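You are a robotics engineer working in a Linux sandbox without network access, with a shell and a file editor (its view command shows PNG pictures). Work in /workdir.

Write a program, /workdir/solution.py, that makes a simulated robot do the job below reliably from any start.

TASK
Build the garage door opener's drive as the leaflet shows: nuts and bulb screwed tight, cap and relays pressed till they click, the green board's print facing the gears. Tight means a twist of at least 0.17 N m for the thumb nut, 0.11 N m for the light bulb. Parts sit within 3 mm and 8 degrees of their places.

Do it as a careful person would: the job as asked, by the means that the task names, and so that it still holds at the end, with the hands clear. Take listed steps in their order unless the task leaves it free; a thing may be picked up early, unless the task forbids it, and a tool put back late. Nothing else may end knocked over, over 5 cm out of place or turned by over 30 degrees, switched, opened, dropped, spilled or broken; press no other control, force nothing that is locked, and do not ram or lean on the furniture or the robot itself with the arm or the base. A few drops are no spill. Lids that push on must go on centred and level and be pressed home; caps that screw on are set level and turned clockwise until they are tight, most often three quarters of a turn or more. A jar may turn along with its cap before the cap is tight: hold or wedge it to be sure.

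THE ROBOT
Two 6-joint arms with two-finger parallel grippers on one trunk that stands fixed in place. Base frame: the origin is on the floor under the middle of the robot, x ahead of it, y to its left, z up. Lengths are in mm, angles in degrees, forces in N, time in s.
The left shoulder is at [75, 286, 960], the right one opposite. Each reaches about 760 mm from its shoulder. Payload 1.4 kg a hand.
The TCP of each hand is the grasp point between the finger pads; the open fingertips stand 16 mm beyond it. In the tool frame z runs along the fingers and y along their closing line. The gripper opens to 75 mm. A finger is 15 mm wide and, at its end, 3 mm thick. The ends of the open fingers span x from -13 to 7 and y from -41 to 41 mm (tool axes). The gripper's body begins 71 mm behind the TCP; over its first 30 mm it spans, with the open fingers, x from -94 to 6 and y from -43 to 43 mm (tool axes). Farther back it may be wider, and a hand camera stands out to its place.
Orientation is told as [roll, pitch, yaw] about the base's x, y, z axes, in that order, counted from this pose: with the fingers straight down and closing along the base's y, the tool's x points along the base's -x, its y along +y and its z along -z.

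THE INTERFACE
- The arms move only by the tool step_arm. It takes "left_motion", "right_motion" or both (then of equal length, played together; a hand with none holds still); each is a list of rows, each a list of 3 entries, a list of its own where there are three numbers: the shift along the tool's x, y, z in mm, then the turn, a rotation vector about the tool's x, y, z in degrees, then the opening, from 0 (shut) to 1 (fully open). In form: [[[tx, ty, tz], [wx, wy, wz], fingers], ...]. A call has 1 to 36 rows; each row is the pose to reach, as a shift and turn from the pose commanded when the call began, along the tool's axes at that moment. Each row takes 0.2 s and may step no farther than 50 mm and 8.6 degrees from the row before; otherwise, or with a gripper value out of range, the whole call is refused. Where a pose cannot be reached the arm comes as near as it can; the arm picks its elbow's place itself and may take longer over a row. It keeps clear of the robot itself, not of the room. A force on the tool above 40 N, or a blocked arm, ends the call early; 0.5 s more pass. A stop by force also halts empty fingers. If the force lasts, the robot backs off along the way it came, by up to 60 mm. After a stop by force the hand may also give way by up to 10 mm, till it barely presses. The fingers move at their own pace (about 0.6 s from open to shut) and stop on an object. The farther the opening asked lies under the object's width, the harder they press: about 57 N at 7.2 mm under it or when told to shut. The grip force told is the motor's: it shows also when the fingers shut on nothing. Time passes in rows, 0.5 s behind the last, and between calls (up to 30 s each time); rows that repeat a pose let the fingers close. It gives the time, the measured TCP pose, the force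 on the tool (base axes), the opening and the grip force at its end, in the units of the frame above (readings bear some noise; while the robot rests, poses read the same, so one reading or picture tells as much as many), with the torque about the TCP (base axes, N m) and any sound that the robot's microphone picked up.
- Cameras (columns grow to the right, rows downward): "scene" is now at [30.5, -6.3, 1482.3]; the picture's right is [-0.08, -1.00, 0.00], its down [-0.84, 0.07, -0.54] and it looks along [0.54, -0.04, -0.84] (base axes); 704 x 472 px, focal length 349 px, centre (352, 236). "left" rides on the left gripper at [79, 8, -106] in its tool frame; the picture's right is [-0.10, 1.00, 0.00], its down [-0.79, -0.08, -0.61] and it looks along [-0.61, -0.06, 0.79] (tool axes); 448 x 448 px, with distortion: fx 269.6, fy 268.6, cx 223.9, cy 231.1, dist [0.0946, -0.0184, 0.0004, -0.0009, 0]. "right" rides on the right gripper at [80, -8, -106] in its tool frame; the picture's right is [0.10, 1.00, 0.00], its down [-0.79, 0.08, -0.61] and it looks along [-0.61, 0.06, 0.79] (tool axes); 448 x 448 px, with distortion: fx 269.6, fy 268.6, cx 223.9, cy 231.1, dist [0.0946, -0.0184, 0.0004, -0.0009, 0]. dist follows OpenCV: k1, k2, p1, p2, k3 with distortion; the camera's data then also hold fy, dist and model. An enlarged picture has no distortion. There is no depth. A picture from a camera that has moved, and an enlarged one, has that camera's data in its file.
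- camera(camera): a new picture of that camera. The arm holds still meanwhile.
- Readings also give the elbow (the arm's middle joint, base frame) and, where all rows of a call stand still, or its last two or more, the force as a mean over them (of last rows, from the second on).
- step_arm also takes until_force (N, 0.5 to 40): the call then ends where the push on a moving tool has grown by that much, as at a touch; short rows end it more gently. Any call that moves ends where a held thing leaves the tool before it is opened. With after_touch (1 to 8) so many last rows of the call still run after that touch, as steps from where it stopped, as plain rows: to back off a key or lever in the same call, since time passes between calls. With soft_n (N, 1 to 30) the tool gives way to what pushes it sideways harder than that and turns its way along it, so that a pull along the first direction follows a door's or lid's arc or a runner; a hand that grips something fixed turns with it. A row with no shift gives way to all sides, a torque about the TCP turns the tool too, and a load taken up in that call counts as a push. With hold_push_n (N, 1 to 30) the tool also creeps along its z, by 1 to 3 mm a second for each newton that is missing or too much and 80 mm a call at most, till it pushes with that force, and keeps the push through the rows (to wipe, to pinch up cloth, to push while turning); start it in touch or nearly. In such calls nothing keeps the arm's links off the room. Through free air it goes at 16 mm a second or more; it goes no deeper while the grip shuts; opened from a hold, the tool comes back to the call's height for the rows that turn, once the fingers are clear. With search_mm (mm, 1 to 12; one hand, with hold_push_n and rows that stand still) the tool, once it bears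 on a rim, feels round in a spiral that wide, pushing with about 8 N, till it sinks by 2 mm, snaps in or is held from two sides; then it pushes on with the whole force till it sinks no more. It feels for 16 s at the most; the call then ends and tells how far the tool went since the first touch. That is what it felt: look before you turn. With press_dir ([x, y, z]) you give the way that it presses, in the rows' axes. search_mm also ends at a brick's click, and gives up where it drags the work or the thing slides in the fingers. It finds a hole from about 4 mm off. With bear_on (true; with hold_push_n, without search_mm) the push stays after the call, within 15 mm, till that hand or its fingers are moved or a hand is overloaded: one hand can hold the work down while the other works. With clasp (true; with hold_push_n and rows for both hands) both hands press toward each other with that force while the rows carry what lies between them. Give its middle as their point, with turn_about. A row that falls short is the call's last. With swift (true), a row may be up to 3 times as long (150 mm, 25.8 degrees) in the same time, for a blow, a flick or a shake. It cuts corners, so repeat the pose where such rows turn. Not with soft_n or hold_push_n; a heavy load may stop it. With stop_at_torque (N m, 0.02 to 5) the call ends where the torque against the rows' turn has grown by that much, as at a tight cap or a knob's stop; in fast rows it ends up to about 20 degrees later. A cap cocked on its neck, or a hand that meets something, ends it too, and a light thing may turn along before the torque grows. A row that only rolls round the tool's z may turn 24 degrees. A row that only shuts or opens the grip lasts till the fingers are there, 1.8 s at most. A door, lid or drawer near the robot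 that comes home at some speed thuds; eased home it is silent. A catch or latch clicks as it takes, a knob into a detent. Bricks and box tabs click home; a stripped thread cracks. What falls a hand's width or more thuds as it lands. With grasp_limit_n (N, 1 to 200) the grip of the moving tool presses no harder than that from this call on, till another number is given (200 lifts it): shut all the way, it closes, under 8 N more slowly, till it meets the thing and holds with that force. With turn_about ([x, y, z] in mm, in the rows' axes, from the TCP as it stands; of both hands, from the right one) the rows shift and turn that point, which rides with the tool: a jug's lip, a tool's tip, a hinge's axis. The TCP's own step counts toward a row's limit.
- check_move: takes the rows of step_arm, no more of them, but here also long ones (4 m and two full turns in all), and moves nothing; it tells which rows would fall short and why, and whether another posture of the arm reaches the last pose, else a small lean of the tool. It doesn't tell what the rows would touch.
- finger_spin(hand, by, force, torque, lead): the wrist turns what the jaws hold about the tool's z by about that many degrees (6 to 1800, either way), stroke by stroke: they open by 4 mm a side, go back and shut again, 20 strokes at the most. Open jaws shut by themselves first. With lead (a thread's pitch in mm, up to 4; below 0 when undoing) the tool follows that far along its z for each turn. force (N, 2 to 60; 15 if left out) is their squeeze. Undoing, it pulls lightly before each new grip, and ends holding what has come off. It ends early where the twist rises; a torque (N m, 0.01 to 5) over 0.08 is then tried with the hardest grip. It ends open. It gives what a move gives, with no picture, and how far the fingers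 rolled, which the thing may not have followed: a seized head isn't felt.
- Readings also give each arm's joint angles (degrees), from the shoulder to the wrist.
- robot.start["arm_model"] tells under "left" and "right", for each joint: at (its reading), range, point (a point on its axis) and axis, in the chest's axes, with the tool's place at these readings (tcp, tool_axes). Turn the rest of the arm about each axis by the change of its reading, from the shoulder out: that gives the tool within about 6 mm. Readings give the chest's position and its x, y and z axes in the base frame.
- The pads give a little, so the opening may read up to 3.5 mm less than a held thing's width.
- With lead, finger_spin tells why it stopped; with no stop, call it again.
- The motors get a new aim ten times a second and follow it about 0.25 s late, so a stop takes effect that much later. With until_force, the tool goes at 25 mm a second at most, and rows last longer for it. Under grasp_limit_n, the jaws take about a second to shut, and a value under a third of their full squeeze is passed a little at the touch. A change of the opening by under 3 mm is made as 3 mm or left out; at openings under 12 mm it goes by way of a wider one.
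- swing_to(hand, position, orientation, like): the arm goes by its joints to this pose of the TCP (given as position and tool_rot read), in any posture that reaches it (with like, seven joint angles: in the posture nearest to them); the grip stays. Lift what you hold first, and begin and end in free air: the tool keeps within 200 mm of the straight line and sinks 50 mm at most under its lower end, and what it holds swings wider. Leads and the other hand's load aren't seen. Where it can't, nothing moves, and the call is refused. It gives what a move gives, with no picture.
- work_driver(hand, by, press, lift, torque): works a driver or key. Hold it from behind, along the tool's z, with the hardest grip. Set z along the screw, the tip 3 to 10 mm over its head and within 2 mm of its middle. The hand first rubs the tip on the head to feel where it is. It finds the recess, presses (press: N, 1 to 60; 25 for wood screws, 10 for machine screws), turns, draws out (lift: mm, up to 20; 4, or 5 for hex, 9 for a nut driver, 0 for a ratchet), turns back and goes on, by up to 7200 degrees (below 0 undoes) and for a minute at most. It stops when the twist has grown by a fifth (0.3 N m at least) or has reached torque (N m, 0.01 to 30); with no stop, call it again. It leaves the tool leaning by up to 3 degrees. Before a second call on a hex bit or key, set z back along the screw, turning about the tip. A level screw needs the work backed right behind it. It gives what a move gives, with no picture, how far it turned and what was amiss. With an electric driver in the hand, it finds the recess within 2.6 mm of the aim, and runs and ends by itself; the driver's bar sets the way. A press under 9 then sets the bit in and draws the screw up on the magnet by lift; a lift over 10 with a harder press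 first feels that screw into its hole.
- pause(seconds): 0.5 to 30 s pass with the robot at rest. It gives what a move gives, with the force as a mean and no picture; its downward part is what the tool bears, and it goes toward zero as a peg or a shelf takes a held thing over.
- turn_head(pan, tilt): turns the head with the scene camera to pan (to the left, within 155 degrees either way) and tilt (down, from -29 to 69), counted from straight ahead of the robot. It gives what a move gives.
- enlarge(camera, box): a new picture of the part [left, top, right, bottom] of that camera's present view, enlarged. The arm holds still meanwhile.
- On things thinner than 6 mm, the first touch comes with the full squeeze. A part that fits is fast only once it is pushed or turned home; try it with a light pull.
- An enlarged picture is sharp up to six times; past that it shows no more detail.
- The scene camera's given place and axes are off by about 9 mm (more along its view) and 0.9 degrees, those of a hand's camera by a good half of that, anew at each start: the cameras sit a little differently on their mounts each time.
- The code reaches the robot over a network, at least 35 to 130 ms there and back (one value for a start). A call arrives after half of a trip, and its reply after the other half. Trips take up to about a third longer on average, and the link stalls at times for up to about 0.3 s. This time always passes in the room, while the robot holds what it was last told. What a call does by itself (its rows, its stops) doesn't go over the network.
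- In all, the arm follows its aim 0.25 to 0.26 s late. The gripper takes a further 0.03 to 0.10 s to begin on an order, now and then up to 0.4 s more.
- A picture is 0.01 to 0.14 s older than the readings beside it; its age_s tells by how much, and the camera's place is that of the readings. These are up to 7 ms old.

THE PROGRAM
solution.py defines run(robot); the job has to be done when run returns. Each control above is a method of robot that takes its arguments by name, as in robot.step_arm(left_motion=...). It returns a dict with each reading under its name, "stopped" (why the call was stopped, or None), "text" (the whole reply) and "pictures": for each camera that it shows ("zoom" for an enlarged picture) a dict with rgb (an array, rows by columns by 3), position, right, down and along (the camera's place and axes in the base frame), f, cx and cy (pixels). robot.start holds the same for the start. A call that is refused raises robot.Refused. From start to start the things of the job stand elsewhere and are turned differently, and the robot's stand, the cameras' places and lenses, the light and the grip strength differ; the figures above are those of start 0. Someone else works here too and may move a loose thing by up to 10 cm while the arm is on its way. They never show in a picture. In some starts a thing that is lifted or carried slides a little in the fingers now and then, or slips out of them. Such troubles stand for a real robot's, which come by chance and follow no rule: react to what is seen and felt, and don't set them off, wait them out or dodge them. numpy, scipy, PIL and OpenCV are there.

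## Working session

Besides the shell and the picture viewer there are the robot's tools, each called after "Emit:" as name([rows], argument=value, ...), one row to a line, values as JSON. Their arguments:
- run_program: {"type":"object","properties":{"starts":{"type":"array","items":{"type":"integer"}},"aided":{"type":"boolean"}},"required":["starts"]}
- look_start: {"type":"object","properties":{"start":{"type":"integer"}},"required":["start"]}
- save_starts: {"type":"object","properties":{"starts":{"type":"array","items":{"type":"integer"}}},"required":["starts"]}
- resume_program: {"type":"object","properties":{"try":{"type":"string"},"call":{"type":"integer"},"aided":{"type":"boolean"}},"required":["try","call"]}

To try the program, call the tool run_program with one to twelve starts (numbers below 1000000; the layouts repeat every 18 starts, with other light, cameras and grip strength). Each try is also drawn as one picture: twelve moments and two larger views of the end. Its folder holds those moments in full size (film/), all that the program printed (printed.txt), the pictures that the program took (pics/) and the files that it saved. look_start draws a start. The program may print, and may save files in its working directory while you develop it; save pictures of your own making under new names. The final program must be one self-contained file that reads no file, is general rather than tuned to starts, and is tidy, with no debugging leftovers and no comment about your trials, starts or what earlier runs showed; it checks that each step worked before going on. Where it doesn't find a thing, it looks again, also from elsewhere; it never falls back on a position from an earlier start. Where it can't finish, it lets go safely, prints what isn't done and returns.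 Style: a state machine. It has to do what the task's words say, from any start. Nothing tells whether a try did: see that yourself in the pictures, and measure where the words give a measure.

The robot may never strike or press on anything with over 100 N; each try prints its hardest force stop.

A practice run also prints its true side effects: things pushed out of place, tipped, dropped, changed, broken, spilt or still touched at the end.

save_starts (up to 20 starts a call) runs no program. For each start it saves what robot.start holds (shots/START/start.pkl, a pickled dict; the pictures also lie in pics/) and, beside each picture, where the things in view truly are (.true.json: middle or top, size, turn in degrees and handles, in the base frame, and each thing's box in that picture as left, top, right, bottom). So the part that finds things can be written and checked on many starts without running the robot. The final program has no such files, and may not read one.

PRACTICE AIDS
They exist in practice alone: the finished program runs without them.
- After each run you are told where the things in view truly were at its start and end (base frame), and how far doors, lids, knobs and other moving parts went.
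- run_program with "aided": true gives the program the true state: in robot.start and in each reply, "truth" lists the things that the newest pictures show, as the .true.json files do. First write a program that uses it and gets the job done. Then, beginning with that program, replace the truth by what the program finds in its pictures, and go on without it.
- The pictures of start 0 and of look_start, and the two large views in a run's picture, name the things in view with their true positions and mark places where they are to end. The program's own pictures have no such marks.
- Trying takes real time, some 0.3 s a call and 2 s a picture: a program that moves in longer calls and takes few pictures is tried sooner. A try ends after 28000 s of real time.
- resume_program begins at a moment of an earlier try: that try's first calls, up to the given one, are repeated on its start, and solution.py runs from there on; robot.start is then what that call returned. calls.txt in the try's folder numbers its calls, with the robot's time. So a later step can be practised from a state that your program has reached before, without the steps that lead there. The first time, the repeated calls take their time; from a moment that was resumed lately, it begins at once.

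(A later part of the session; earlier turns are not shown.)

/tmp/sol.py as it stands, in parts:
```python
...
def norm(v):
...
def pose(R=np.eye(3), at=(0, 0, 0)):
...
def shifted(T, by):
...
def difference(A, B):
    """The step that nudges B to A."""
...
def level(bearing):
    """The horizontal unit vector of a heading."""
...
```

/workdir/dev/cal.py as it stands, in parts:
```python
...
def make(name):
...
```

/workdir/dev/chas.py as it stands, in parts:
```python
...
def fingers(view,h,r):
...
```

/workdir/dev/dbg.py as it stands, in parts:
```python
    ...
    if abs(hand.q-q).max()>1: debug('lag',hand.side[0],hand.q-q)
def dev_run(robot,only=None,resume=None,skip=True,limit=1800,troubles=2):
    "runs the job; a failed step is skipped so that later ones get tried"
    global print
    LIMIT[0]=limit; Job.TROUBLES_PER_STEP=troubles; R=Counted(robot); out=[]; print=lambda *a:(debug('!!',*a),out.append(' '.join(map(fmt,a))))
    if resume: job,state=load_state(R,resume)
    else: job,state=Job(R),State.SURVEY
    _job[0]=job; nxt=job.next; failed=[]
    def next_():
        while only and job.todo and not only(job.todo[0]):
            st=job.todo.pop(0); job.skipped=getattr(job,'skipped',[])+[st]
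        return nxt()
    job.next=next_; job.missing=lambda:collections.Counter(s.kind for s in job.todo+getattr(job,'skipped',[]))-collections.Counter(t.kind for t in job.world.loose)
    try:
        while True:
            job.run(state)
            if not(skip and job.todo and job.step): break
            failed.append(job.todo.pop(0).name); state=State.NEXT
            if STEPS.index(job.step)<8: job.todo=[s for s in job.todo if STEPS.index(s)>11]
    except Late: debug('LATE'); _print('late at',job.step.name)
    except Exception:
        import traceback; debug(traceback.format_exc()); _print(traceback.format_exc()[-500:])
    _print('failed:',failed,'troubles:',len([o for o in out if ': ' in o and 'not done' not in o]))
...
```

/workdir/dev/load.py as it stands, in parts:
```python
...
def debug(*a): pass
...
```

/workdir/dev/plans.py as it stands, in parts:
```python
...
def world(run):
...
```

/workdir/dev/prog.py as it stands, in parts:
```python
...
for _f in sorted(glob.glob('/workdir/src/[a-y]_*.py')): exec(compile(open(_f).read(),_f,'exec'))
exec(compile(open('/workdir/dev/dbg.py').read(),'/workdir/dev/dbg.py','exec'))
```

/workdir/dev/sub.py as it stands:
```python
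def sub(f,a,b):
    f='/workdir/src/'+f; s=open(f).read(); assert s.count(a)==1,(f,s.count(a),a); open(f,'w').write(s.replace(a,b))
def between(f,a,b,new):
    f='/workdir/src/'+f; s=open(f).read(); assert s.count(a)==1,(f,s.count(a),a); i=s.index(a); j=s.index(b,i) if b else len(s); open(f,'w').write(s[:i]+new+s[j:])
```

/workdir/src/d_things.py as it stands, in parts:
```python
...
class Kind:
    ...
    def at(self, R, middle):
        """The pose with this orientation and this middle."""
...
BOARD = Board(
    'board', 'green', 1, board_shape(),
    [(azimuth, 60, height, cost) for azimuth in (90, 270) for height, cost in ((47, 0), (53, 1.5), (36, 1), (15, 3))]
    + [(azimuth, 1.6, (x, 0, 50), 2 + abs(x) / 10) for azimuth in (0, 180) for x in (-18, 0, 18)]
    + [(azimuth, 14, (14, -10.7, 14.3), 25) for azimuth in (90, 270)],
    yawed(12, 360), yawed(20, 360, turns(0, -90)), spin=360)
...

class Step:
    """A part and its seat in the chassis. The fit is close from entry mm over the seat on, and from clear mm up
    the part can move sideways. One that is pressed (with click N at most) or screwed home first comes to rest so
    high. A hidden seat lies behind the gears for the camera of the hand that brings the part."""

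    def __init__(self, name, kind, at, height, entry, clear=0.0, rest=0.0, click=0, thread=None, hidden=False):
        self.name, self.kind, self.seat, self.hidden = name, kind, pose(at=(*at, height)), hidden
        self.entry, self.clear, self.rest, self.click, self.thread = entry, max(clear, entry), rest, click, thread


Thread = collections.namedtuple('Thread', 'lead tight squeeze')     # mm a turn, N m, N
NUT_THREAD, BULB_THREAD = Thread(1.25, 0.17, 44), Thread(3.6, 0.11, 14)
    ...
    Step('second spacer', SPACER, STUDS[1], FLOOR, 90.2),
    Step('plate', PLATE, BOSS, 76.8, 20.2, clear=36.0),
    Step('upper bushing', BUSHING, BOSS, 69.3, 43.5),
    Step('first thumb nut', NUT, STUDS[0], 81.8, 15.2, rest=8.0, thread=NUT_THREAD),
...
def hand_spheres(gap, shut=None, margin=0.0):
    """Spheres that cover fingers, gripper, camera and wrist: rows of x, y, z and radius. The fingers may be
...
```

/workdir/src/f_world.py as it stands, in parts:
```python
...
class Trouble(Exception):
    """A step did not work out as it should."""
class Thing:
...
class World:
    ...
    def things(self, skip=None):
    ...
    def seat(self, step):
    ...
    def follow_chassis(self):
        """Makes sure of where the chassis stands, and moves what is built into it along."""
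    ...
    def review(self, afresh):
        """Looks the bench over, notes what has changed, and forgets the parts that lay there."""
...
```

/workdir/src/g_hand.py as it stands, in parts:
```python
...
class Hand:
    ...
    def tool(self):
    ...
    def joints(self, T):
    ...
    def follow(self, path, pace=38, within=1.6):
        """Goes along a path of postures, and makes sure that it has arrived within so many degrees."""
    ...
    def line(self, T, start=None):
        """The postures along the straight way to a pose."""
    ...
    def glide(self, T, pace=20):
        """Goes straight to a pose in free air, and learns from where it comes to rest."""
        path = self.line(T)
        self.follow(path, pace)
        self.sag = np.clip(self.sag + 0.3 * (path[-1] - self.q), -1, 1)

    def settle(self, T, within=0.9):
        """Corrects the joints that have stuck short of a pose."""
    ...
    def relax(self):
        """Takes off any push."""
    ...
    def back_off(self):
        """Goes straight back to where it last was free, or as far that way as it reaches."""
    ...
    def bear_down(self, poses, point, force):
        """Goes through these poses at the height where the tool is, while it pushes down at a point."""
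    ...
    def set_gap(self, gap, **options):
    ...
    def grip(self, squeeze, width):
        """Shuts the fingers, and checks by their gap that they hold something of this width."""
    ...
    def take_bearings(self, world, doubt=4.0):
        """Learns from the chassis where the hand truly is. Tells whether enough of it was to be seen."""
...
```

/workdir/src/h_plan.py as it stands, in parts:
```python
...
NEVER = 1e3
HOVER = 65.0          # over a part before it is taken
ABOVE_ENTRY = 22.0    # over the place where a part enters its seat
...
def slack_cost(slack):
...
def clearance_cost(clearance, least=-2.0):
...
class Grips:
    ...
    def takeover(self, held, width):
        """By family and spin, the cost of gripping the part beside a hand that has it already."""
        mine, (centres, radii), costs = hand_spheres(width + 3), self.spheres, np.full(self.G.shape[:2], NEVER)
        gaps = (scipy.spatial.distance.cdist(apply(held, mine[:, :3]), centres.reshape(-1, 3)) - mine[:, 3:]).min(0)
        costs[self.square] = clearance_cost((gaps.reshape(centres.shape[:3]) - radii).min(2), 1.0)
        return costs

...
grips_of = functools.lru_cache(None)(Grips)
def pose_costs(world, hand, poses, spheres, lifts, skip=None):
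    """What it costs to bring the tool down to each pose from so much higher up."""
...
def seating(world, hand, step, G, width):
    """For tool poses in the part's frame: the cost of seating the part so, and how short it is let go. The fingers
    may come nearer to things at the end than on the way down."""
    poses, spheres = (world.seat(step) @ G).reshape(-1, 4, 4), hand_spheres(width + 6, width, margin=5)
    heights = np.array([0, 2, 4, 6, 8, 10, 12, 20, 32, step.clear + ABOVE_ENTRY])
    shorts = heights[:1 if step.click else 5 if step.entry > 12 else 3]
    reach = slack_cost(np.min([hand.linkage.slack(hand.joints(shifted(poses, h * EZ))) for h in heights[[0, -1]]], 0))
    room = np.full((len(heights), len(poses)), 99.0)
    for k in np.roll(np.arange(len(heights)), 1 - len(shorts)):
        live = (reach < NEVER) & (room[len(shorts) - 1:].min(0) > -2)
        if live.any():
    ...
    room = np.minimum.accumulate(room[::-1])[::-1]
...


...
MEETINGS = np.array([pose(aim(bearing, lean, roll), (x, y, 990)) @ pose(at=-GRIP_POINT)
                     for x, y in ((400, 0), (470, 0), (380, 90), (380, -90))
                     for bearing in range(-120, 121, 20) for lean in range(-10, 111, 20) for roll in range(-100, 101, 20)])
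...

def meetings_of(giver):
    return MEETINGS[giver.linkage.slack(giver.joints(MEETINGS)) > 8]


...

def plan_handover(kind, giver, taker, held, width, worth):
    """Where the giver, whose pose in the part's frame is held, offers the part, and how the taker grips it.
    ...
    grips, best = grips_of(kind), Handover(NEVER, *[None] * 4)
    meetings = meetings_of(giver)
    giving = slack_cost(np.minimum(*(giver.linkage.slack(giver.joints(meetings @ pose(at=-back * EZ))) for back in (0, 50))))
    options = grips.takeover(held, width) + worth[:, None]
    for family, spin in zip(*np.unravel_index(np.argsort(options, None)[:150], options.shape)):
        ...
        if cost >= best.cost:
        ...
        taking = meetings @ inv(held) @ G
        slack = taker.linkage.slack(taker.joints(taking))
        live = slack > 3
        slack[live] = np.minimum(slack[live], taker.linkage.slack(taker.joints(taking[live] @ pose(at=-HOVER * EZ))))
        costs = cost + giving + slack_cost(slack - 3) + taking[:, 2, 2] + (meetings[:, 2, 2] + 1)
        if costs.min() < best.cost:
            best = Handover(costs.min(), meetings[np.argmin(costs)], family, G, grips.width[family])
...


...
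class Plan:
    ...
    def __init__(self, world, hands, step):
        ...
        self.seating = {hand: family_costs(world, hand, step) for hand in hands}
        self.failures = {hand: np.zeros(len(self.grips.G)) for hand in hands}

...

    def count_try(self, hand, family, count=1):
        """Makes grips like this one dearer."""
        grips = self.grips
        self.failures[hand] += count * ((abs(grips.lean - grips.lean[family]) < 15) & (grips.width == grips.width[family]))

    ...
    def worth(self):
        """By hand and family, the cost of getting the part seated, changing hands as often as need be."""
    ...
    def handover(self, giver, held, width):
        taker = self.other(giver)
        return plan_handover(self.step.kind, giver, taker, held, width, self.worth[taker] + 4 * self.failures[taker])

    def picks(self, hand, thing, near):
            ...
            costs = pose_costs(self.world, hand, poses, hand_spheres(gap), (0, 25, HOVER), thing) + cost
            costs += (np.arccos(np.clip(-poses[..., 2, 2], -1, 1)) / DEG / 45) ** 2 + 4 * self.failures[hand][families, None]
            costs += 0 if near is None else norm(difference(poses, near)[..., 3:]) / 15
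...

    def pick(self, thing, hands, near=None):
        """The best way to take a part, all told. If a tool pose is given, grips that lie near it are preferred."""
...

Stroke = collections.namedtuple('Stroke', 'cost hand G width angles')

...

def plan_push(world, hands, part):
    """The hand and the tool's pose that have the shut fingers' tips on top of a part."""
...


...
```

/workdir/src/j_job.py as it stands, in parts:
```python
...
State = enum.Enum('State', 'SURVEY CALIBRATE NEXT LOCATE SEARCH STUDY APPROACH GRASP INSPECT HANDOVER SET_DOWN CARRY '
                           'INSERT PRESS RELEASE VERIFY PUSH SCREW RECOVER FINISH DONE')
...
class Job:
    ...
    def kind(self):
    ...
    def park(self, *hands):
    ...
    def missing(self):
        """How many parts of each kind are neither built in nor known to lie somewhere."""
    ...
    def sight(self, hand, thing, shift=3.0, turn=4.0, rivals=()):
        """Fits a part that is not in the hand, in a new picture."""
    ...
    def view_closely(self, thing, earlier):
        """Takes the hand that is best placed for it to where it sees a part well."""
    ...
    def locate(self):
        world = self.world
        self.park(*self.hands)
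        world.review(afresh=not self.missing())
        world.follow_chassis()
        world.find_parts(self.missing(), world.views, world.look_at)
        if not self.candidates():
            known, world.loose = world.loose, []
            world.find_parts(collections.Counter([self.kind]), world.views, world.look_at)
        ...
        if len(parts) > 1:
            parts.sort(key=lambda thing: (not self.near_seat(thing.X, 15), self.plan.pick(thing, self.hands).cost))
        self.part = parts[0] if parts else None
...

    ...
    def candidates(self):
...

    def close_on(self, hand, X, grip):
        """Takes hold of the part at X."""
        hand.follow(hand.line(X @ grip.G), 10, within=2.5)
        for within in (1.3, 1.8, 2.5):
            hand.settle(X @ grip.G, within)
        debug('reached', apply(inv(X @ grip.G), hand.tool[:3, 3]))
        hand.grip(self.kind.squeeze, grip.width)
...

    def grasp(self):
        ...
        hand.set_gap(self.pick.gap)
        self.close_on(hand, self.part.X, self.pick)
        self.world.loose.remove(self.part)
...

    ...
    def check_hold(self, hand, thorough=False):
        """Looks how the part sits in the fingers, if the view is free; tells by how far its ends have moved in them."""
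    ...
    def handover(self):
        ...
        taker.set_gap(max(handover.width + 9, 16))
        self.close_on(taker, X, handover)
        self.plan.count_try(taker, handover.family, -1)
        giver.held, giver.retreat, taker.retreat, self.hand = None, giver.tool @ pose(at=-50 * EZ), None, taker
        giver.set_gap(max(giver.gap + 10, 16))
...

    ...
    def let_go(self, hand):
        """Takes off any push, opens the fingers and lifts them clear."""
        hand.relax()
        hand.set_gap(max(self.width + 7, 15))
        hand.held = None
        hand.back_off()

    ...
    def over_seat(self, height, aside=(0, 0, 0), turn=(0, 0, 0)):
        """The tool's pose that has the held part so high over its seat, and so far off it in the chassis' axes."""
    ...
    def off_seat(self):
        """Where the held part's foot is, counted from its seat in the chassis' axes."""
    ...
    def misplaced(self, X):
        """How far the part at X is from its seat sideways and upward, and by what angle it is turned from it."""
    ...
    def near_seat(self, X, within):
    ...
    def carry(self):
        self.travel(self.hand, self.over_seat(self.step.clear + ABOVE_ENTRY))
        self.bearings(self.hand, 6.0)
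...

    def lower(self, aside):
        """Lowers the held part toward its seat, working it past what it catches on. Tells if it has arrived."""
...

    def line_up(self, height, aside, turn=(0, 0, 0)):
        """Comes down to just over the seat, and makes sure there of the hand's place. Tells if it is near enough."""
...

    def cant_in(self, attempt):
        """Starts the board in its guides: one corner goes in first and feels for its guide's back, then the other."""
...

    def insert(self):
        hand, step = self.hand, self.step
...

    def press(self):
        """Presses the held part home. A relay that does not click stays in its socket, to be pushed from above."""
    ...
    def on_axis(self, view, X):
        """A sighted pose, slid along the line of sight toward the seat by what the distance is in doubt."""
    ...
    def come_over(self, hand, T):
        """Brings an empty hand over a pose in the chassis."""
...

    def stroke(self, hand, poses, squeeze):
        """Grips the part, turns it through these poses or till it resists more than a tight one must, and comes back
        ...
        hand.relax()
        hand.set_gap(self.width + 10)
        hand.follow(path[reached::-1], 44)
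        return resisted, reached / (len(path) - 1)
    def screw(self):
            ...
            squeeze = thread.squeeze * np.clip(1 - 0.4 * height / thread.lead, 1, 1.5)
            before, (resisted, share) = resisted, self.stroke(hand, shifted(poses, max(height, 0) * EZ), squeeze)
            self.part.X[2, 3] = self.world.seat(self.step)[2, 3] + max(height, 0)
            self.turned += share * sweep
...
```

```bash
cd /workdir/dev; export OMP_NUM_THREADS=1; python - <<'E'
from sub import *
# hand-overs
sub('h_plan.py','costs[self.square] = clearance_cost((gaps.reshape(centres.shape[:3]) - radii).min(2), 1.0)',
 'costs[self.square] = clearance_cost((gaps.reshape(centres.shape[:3]) - radii).min(2) - 2, -1.0)')
between('h_plan.py','def meetings_of(giver):','def plan_handover(','''def slack_from(hand, poses, back):
    """The least slack of an arm at each pose, and so far back from it along the tool."""
    slack = hand.linkage.slack(hand.joints(poses))
    live = slack > 3
    slack[live] = np.minimum(slack[live], hand.linkage.slack(hand.joints(poses[live] @ pose(at=-back * EZ))))
    return slack


def meetings_of(giver):
    """The poses in which a hand can offer a part, and their costs."""
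    slack = slack_from(giver, MEETINGS, 50)
    return MEETINGS[slack > 6], slack_cost(slack[slack > 6])


def crossings(grips, giver, taker):
    """For each two families, the least cost of a takeover from the first to the second that both arms can make."""
    first, second, costs, across = grips.takeovers
    least = np.full((len(grips.G),) * 2, NEVER)
    meetings, giving = meetings_of(giver)
    for meeting in np.random.default_rng(0).permutation(meetings[giving < 3])[:150]:
        some = np.flatnonzero(costs < least[first, second] - 2)
        some = some[slack_from(taker, meeting @ across[some], HOVER) > 10]
        np.minimum.at(least, (first[some], second[some]), costs[some])
    return least[grips.parent]


''')
sub('h_plan.py','''    meetings = meetings_of(giver)
    giving = slack_cost(np.minimum(*(giver.linkage.slack(giver.joints(meetings @ pose(at=-back * EZ))) for back in (0, 50))))
''','''    meetings, giving = meetings_of(giver)
''')
sub('h_plan.py','''        slack = taker.linkage.slack(taker.joints(taking))
        live = slack > 3
        slack[live] = np.minimum(slack[live], taker.linkage.slack(taker.joints(taking[live] @ pose(at=-HOVER * EZ))))
        costs = cost + giving + slack_cost(slack - 3) + taking[:, 2, 2] + (meetings[:, 2, 2] + 1)
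''','''        costs = cost + giving + slack_cost(slack_from(taker, taking, HOVER) - 3) + taking[:, 2, 2] + meetings[:, 2, 2] + 1
''')
sub('h_plan.py','self.worth[taker] + 4 * self.failures[taker])','self.worth[taker] + 7 * self.tries[taker])')
sub('h_plan.py','self.failures = {hand:','self.tries = {hand:')
sub('h_plan.py','4 * self.failures[hand][families, None]','4 * self.tries[hand][families, None]')
sub('h_plan.py','''    def count_try(self, hand, family, count=1):''','''    def count_try(self, hand, family):''')
sub('h_plan.py','self.failures[hand] += count * ((abs(grips.lean - grips.lean[family]) < 15) & (grips.width == grips.width[family]))','self.tries[hand] += (abs(grips.lean - grips.lean[family]) < 15) & (grips.width == grips.width[family])')
sub('j_job.py','''        self.close_on(taker, X, handover)
        self.plan.count_try(taker, handover.family, -1)
''','''        self.close_on(taker, X, handover, -(X @ handover.G)[:3, 2])
''')
sub('j_job.py','''    def close_on(self, hand, X, grip):
        """Takes hold of the part at X."""
        hand.follow(hand.line(X @ grip.G), 10, within=2.5)
        for within in (1.3, 1.8, 2.5):
            hand.settle(X @ grip.G, within)
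''','''    def close_on(self, hand, X, grip, side):
        """Takes hold of the part at X, coming from that side."""
        for distance, tolerances in ((16, (1.2, 1.8)), (0, (1.3, 1.8, 2.5))):
            T = shifted(X @ grip.G, distance * side)
            hand.follow(hand.line(T), 10, within=2.5)
            for within in tolerances:
                hand.settle(T, within)
''')
sub('j_job.py','self.close_on(hand, self.part.X, self.pick)','self.close_on(hand, self.part.X, self.pick, EZ)')
# sag
sub('g_hand.py','''        """Goes straight to a pose in free air, and learns from where it comes to rest."""
        path = self.line(T)
        self.follow(path, pace)
        self.sag = np.clip(self.sag + 0.3 * (path[-1] - self.q), -1, 1)
''','''        """Goes straight to a pose, and learns from where it comes to rest unless that tells of a touch."""
        path = self.line(T)
        self.follow(path, pace)
        if norm(difference(T, self.tool)[:3]) < 5:
            self.sag = np.clip(self.sag + 0.15 * (path[-1] - self.q), -0.35, 0.35)
''')
# strokes
between('h_plan.py',"Stroke = collections.namedtuple(","def plan_push(",'''Stroke = collections.namedtuple('Stroke', 'cost hand G width gap angles')


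def plan_stroke(world, hands, step):
    """The hand and grip with which a part can be turned farthest, and the part's angles through a stroke. Where
    room is short, the fingers open less and come nearer to things."""
    grips, best = grips_of(step.kind), Stroke(NEVER, *[None] * 5)
    width, pitch = grips.width[0], 360 / len(step.kind.spins)
    families = np.flatnonzero(grips.square & (grips.width == width) & (grips.cost < 2) & (abs(grips.lean) <= 60))
    poses = shifted(world.seat(step), EZ) @ grips.G[families]
    for hand, (room, most, extra) in itertools.product(hands, ((10, 4, 0), (8, 6, 2.5), (6, 12, 5), (6, 50, 8))):
        free = pose_costs(world, hand, poses, hand_spheres(width + room + 1), (0, step.rest + ABOVE_ENTRY)) < most
        for family, row in zip(families, free):
            for first in np.flatnonzero(row & ~np.roll(row, 1)):
                count = min(np.argmin(np.roll(row, -first)), 10)
                cost = grips.cost[family] + abs(grips.lean[family]) / 12 + extra - count + 4 * (count < 4)
                if count > 2 and cost < best.cost:
                    angles = pitch * (first + np.linspace(count - 1, 0, 2 * count))
                    best = Stroke(cost, hand, grips.G[family, 0], width, width + room, angles)
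    if best.cost >= NEVER:
        raise Trouble('no hand can turn the part')
    return best


''')
sub('j_job.py','def stroke(self, hand, poses, squeeze):','def stroke(self, hand, poses, squeeze, gap):')
sub('j_job.py','''        hand.relax()
        hand.set_gap(self.width + 10)
        hand.follow(path[reached::-1], 44)''','''        hand.relax()
        hand.set_gap(gap)
        hand.follow(path[reached::-1], 44)''')
sub('j_job.py','''        hand.set_gap(self.width + 10)
        self.come_over(''','''        hand.set_gap(stroke.gap)
        self.come_over(''')
sub('j_job.py','''            before, (resisted, share) = resisted, self.stroke(hand, shifted(poses, max(height, 0) * EZ), squeeze)
''','''            before = resisted
            resisted, share = self.stroke(hand, shifted(poses, max(height, 0) * EZ), squeeze, stroke.gap)
''')
# gates
between('d_things.py','class Step:',"Thread = collections",'''class Step:
    """A part and its seat in the chassis. On its way down it has to find a close fit at each of its gates, so many
    mm over the seat. One that is pressed (with click N at most) or screwed home first comes to rest so high.
    A hidden seat lies behind the gears for the camera of the hand that brings the part."""

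    def __init__(self, name, kind, at, height, *gates, rest=0.0, click=0, thread=None, hidden=False):
        self.name, self.kind, self.seat, self.hidden = name, kind, pose(at=(*at, height)), hidden
        self.gates, self.entry, self.rest, self.click, self.thread = gates, gates[0], rest, click, thread


''')
sub('d_things.py',"76.8, 20.2, clear=36.0)","76.8, 36.0, 20.2)")
sub('d_things.py',"69.3, 43.5)","69.3, 43.5, 11.6)")
sub('h_plan.py',"32, step.clear + ABOVE_ENTRY])","32, step.entry + ABOVE_ENTRY])")
sub('h_plan.py',"heights[:1 if step.click else 5 if step.entry > 12 else 3]","heights[:1 if step.click else 5]")
sub('j_job.py',"self.over_seat(self.step.clear + ABOVE_ENTRY))","self.over_seat(self.step.entry + ABOVE_ENTRY))")
between('j_job.py',"    def lower(self, aside):","    def line_up(",'''    def lower(self, aside, gate):
        """Lowers the held part through a gate, to its seat or to over the next gate, working it past what it catches
        on. Tells if it has arrived."""
        hand, step = self.hand, self.step
        onward = [height + 8 for height in step.gates if height < gate]
        goal, lowest = onward * 2 or (self.short + step.rest, self.short - 2)
        stalls, drift = 0, np.zeros(3)
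        twists = (6 if self.kind.round else 2) * np.array([0, 1, 0, -1, 0, 1, 0, -1, 0])
        while stalls < (4 if gate == step.entry or not self.kind.round else 2):
            before = self.off_seat()
            if stalls:
                poses = np.array([self.over_seat(0, aside + drift, twist * EZ) for twist in twists])
                hand.bear_down(poses, self.world.seat(step)[:3, 3], 2 + stalls)
                drift -= 0.8 * (self.off_seat() - aside) * (1, 1, 0)
            else:
                stage = 11 if before[2] > gate - 5 else 25
                hand.follow(hand.line(self.over_seat(max(before[2] - stage, lowest), aside)), stage / 2.2, within=5)
            off = self.off_seat()
            debug('lowered', stalls, off, 'entry', gate)
            if off[2] < min(goal + 2, gate - 3) and onward:
                return True
            if norm(off[:2]) > (3.0 if self.kind is BOARD else 4.5) + off[2] / 30:
                return False
            if off[2] < min(goal + 2, gate - 3):
                return True
            stalls = 0 if before[2] - off[2] > (2.5 if stalls else 7.5) else stalls + 1
        return off[2] < min(goal + 4, gate - 4)

''')
between('j_job.py',"    def insert(self):","    def press(self):",'''    def pass_gate(self, gate):
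        """Tries to get the part through a gate, aiming a little differently each time. Tells if that has worked, and
        gives up early if the part has moved in the fingers."""
        hand, step = self.hand, self.step
        first = gate == step.entry
        for attempt in range(7 if first else 10):
            aside = (0.8 + 0.25 * attempt if first else 0.9) * level(137 * attempt + 60 * self.insertions)
            aside *= attempt + self.insertions > 1 and not step.hidden
            ready = self.cant_in(attempt) if self.kind is BOARD else self.line_up(gate + 5, aside)
            if ready and self.lower(aside, gate):
                return True
            hand.relax()
            hand.follow(hand.line(shifted(hand.tool, (gate + (17 if first else 11) - self.off_seat()[2]) * EZ)), 8, within=3)
            if self.check_hold(hand) > 4:
                return False
        raise Trouble('the part does not go in')

    def insert(self):
        hand, step = self.hand, self.step
        self.insertions += 1
        hand.retreat, hand.sounds = self.over_seat(step.entry + ABOVE_ENTRY), ''
        if all(self.pass_gate(gate) for gate in step.gates):
            return State.PRESS if step.click else State.RELEASE
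        hand.back_off()
        return State.INSPECT

''')
# keep track of a part in the chassis
sub('j_job.py','''        self.park(*self.hands)
        world.review(afresh=not self.missing())
        world.follow_chassis()
''','''        self.park(*self.hands)
        entered = [thing for thing in self.candidates() if self.misplaced(thing.X)[0] < 25]
        world.review(afresh=not self.missing())
        world.loose += [thing for thing in entered if thing not in world.loose]
        world.follow_chassis()
''')
sub('j_job.py',"parts.sort(key=lambda thing: (not self.near_seat(thing.X, 15), self.plan.pick(thing, self.hands).cost))","parts.sort(key=lambda thing: (self.misplaced(thing.X)[0] > 25, self.plan.pick(thing, self.hands).cost))")
E
grep -n "clear\b" ../src/*.py | grep -v '"""' | cut -c1-160; grep -n "failures" ../src/*.py *.py | cut -c1-120; cat chains.py
```

```text
import sys; sys.path.insert(0,'/workdir/dev')
from plans import *
def ds(g,k): return f"{g.lean[k]}/w{g.width[k]:.0f}@{np.round(apply(g.G[k,0],GRIP_POINT)).astype(int)[2]}"
for run in sys.argv[1:]:
    W=world(run); H=hands(int(run.split('start')[1])%18); out=[]; t=time.process_time()
    for st in STEPS:
        P=Plan(W,H,st); g=P.grips; c=[(P.pick(t_,H),t_) for t_ in W.loose if t_.kind is st.kind]
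        if c:
          p,th=min(c,key=lambda a:a[0].cost); W.loose.remove(th)
          if p.cost>=NEVER: out.append(st.name+':NEVER')
          elif p.cost>12:
            s=f'{st.name[-6:]}={p.cost:.0f}:{p.hand.side[0]}{ds(g,p.family)}'; hand,G,w=p.hand,p.G,p.width
            for _ in range(6):
                cs=seating(W,hand,st,st.kind.spins@inv(st.kind.ways(inv(G)))[:,None],w)[0].min()
                if cs<=24: s+=f'|{cs:.0f}'; break
                o=P.handover(hand,G,w)
                if o.cost+12>=min(cs,NEVER): s+=f'|{cs:.0f}'; break
                s+='>'+ds(g,o.family); hand,G,w=P.other(hand),o.G,o.width
            out.append(s)
        if st.thread:
            try: k=plan_stroke(W,H,st); out.append(f'<{k.hand.side[0]}{np.ptp(k.angles):.0f}@{angle(-k.G[:3,2],EZ):.0f}>')
            except Trouble: out.append('<NOSTROKE>')
        W.placed[st]=Thing(st.kind.shape,W.seat(st),st.kind)
    print(run[9:],round(time.process_time()-t),' '.join(out),flush=True)
```

```bash
cd /workdir/dev; export OMP_NUM_THREADS=1; python - <<'E'
from sub import *
sub('j_job.py','''        onward = [height + 8 for height in step.gates if height < gate]
        goal, lowest = onward * 2 or (self.short + step.rest, self.short - 2)
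        stalls, drift = 0, np.zeros(3)
''','''        last = gate == step.gates[-1]
        goal, lowest = (self.short + step.rest, self.short - 2) if last else (step.gates[-1] + 10, step.gates[-1] + 8)
        stalls, drift = 0, np.zeros(3)
''')
sub('j_job.py','''            if off[2] < min(goal + 2, gate - 3) and onward:
                return True
            if norm(off[:2]) > (3.0 if self.kind is BOARD else 4.5) + off[2] / 30:
                return False
            if off[2] < min(goal + 2, gate - 3):
                return True
''','''            arrived = off[2] < min(goal + 2, gate - 3)
            astray = norm(off[:2]) > (3.0 if self.kind is BOARD else 4.5) + off[2] / 30
            if arrived or astray:
                return arrived and not (astray and last)
''')
E
python - <<'E'
s=open('/workdir/dev/dbg.py').read()
s=s.replace('''        return nxt()
''','''        r=nxt()
        if ghosts and r is State.LOCATE: ghost(job)
        return r
''').replace('limit=1800,troubles=2):','limit=1800,troubles=2,ghosts=False):')
s+='''
def ghost(job):
    "how well an empty seat passes for a full one"
    g=Thing(job.kind.shape,job.world.seat(job.step),job.kind); views=[]
    try:
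        for k in range(2):
            hand=job.view_closely(g,views); hand.take_bearings(job.world,6.0)
            view,m=job.sight(hand,g,4,3); views.append(view)
            debug('GHOST',job.kind.name,m.score,int(m.count),np.array(job.misplaced(job.on_axis(view,m.X))))
    except Trouble as e: debug('GHOST',e)
'''
open('/workdir/dev/dbg.py','w').write(s)
E
(python chains.py 008_start{0..8} > /tmp/c1.txt 2>&1 &); python chains.py 011_start{9..17} > /tmp/c2.txt 2>&1; sleep 20; cat /tmp/c1.txt /tmp/c2.txt
```

```text
Still running in the background as job /tmp/bash_jobs.1000/02ea27b93830 (pid 10837).
```

```bash
cat /tmp/bash_jobs.1000/02ea27b93830/rc 2>/dev/null; pgrep -af chains.py; cat /tmp/c1.txt /tmp/c2.txt | cut -c1-420; grep -c "def ghost" /workdir/dev/dbg.py; grep -n "astray" /workdir/src/j_job.py
```

```text
0
0 94 ushing=13:l35/w26@18|11 plate=27:l45/w32@7>60/w32@5|4 ushing=13:l30/w26@18|11 <l120@35> <r120@35> board=44:r40/w2@50|32  relay=19:r100/w26@7>20/w20@28|1 bulb=15:r130/w45@53>35/w45@53|1 <l60@40>
1 127 ushing=27:l180/w19@2>45/w26@18|13 <l135@0> <l135@0> board=42:r45/w2@50>120/w60@47>120/w60@15>20/w60@47|0 acitor=13:r110/w35@32>20/w35@48|0  relay=17:r-90/w26@7>0/w20@23|1  relay=19:r100/w26@7>20/w20@28|1 bulb=13:r120/w45@53>0/w45@53|0 <l135@10>
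2 117 ushing=13:l35/w26@18|11 plate=16:l-30/w32@5|8 ushing=26:l160/w19@2>30/w26@18|11 <l120@45> <r120@30> cap=17:r160/w20@1>35/w20@13|3 board=34:r45/w60@47>-160/w60@15>40/w60@53|2  relay=12:r50/w26@23|2  relay=23:r50/w30@23|4 <l75@40>
3 61 ushing=13:l30/w26@18|11 <l135@30> <r120@35>  relay=22:l120/w26@23>20/w20@28|0  relay=35:r-40/w30@23>-120/w20@7>0/w26@23|0 bulb=24:r120/w45@53>30/w45@53|1 <l90@35>
4 96 ushing=21:l80/w26@18|18 <l135@10> <l135@10> board=34:r50/w2@50|24  relay=17:r-90/w26@7>0/w20@23|1  relay=19:r100/w26@7>20/w20@28|1 bulb=20:r-90/w45@53>-10/w45@53|2 <l135@30>
5 65 plate=30:l45/w32@5>60/w32@5|4 ushing=14:l40/w26@18|12 <r105@35> <r135@20> board=31:r35/w60@47>-170/w60@15>35/w60@47|1  relay=29:r90/w26@23>170/w20@7>40/w26@23|1  relay=29:r90/w26@23>170/w20@7>40/w26@23|1 <r30@35>
6 54 ushing=13:l30/w26@18|11 ushing=13:l30/w26@18|11 <l120@30> <r105@40> board=16:r45/w60@53|13  relay=12:r50/w26@23|2  relay=28:r110/w20@2>50/w20@28|5 bulb=62:r-70/w45@53>-70/w26@12>160/w45@53>30/w45@53|1 <l75@35>
7 85 e gear=17:l150/w58@3>20/w25@26|1 plate=31:l40/w32@5>60/w32@5|4 ushing=13:r35/w26@18|12 <r120@35> <r135@10> board=31:r35/w60@47>-170/w60@15>35/w60@47|1  relay=20:r100/w26@7>30/w20@28|1  relay=32:r-80/w26@28>180/w20@2>40/w26@23|2 <r45@30>
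8 78 ushing=13:l30/w26@18|11 ushing=20:l-40/w26@18|13 <l120@35> <r135@20> board=31:r35/w60@47>-170/w60@15>35/w60@47|1  relay=12:r50/w26@23|2  relay=24:r110/w26@7>50/w20@28|4 <l60@35>
9 95 <l135@0> <l135@0> board=49:r20/w60@47>-90/w60@15>130/w60@47>0/w2@50|8  relay=17:r-90/w26@7>0/w20@23|1  relay=21:r110/w26@2>20/w26@28|0 <l135@0>
10 117 e gear=18:l160/w58@3>35/w25@26|1 ushing=27:l170/w19@2>35/w26@18|12 <l135@10> <l135@30> board=45:r30/w60@47>100/w60@15>45/w2@50|14  relay=20:r100/w26@7>20/w20@28|0  relay=20:r100/w26@7>20/w20@28|1 bulb=23:r130/w45@53>30/w45@53|1 <l120@35>
11 84 ushing=13:l30/w26@18|11 ushing=13:l30/w26@18|11 <l120@30> <r120@40> cap=18:r180/w20@1>40/w20@13|4 board=14:r45/w60@53|11  relay=14:r50/w26@23|2  relay=21:r100/w20@2>45/w20@28|2 bulb=17:r50/w45@53|16 <l75@35>
12 66 ushing=13:l30/w26@18|11 ushing=13:l30/w26@18|11 <r135@35> <r135@10> board=31:r35/w60@47>-170/w60@15>35/w60@47|1  relay=29:r90/w26@23>170/w20@7>40/w26@23|1  relay=17:r50/w26@28|2 <l75@35>
13 88 ushing=27:l180/w19@2>45/w26@18|13 <l135@10> <l120@30> board=60:r30/w60@47>100/w60@15>90/w2@50>-50/w2@50|13 acitor=12:r-50/w35@48|3  relay=19:r100/w26@7>20/w20@28|0  relay=21:r100/w26@7>30/w20@28|1 bulb=39:r30/w45@53>-90/w45@53>180/w26@12>35/w45@53|1 <l120@30>
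14 74 <l135@10> <l135@30> board=58:r30/w60@47>100/w60@15>90/w2@50>-50/w2@50|11  relay=19:r100/w26@7>20/w20@28|0  relay=20:r100/w26@7>30/w20@28|1 bulb=38:r20/w45@53>90/w45@53>170/w45@53>30/w45@53|1 <l135@35>
15 89 ushing=13:l35/w26@18|11 ushing=26:l160/w19@2>30/w26@18|11 <l120@40> mb nut=27:r-80/w25@3>45/w25@16|2 <r120@40> board=13:r40/w60@53|10  relay=21:r100/w26@2>45/w20@28|2  relay=28:r100/w26@2>50/w20@28|8 <l45@35>
16 71 ushing=13:l35/w26@18|11 plate=27:l45/w32@7>60/w32@5|4 ushing=13:l30/w26@18|11 <l105@30> <r135@40> board=38:r20/w60@47>100/w60@15>35/w2@50|9  relay=19:r100/w26@7>20/w20@28|0  relay=19:r100/w26@7>20/w20@28|1 bulb=17:r50/w45@53|16 <l60@40>
17 83 <l135@10> <l135@30> cap=17:r180/w20@1>40/w20@13|4 board=55:r20/w60@47>100/w60@15>50/w2@50|24  relay=17:r110/w20@2>20/w26@28|0  relay=32:r-80/w26@28>180/w20@2>40/w26@23|1 bulb=16:r110/w45@53>30/w45@53|1 <l105@35>
1
413:            astray = norm(off[:2]) > (3.0 if self.kind is BOARD else 4.5) + off[2] / 30
414:            if arrived or astray:
415:                return arrived and not (astray and last)
```

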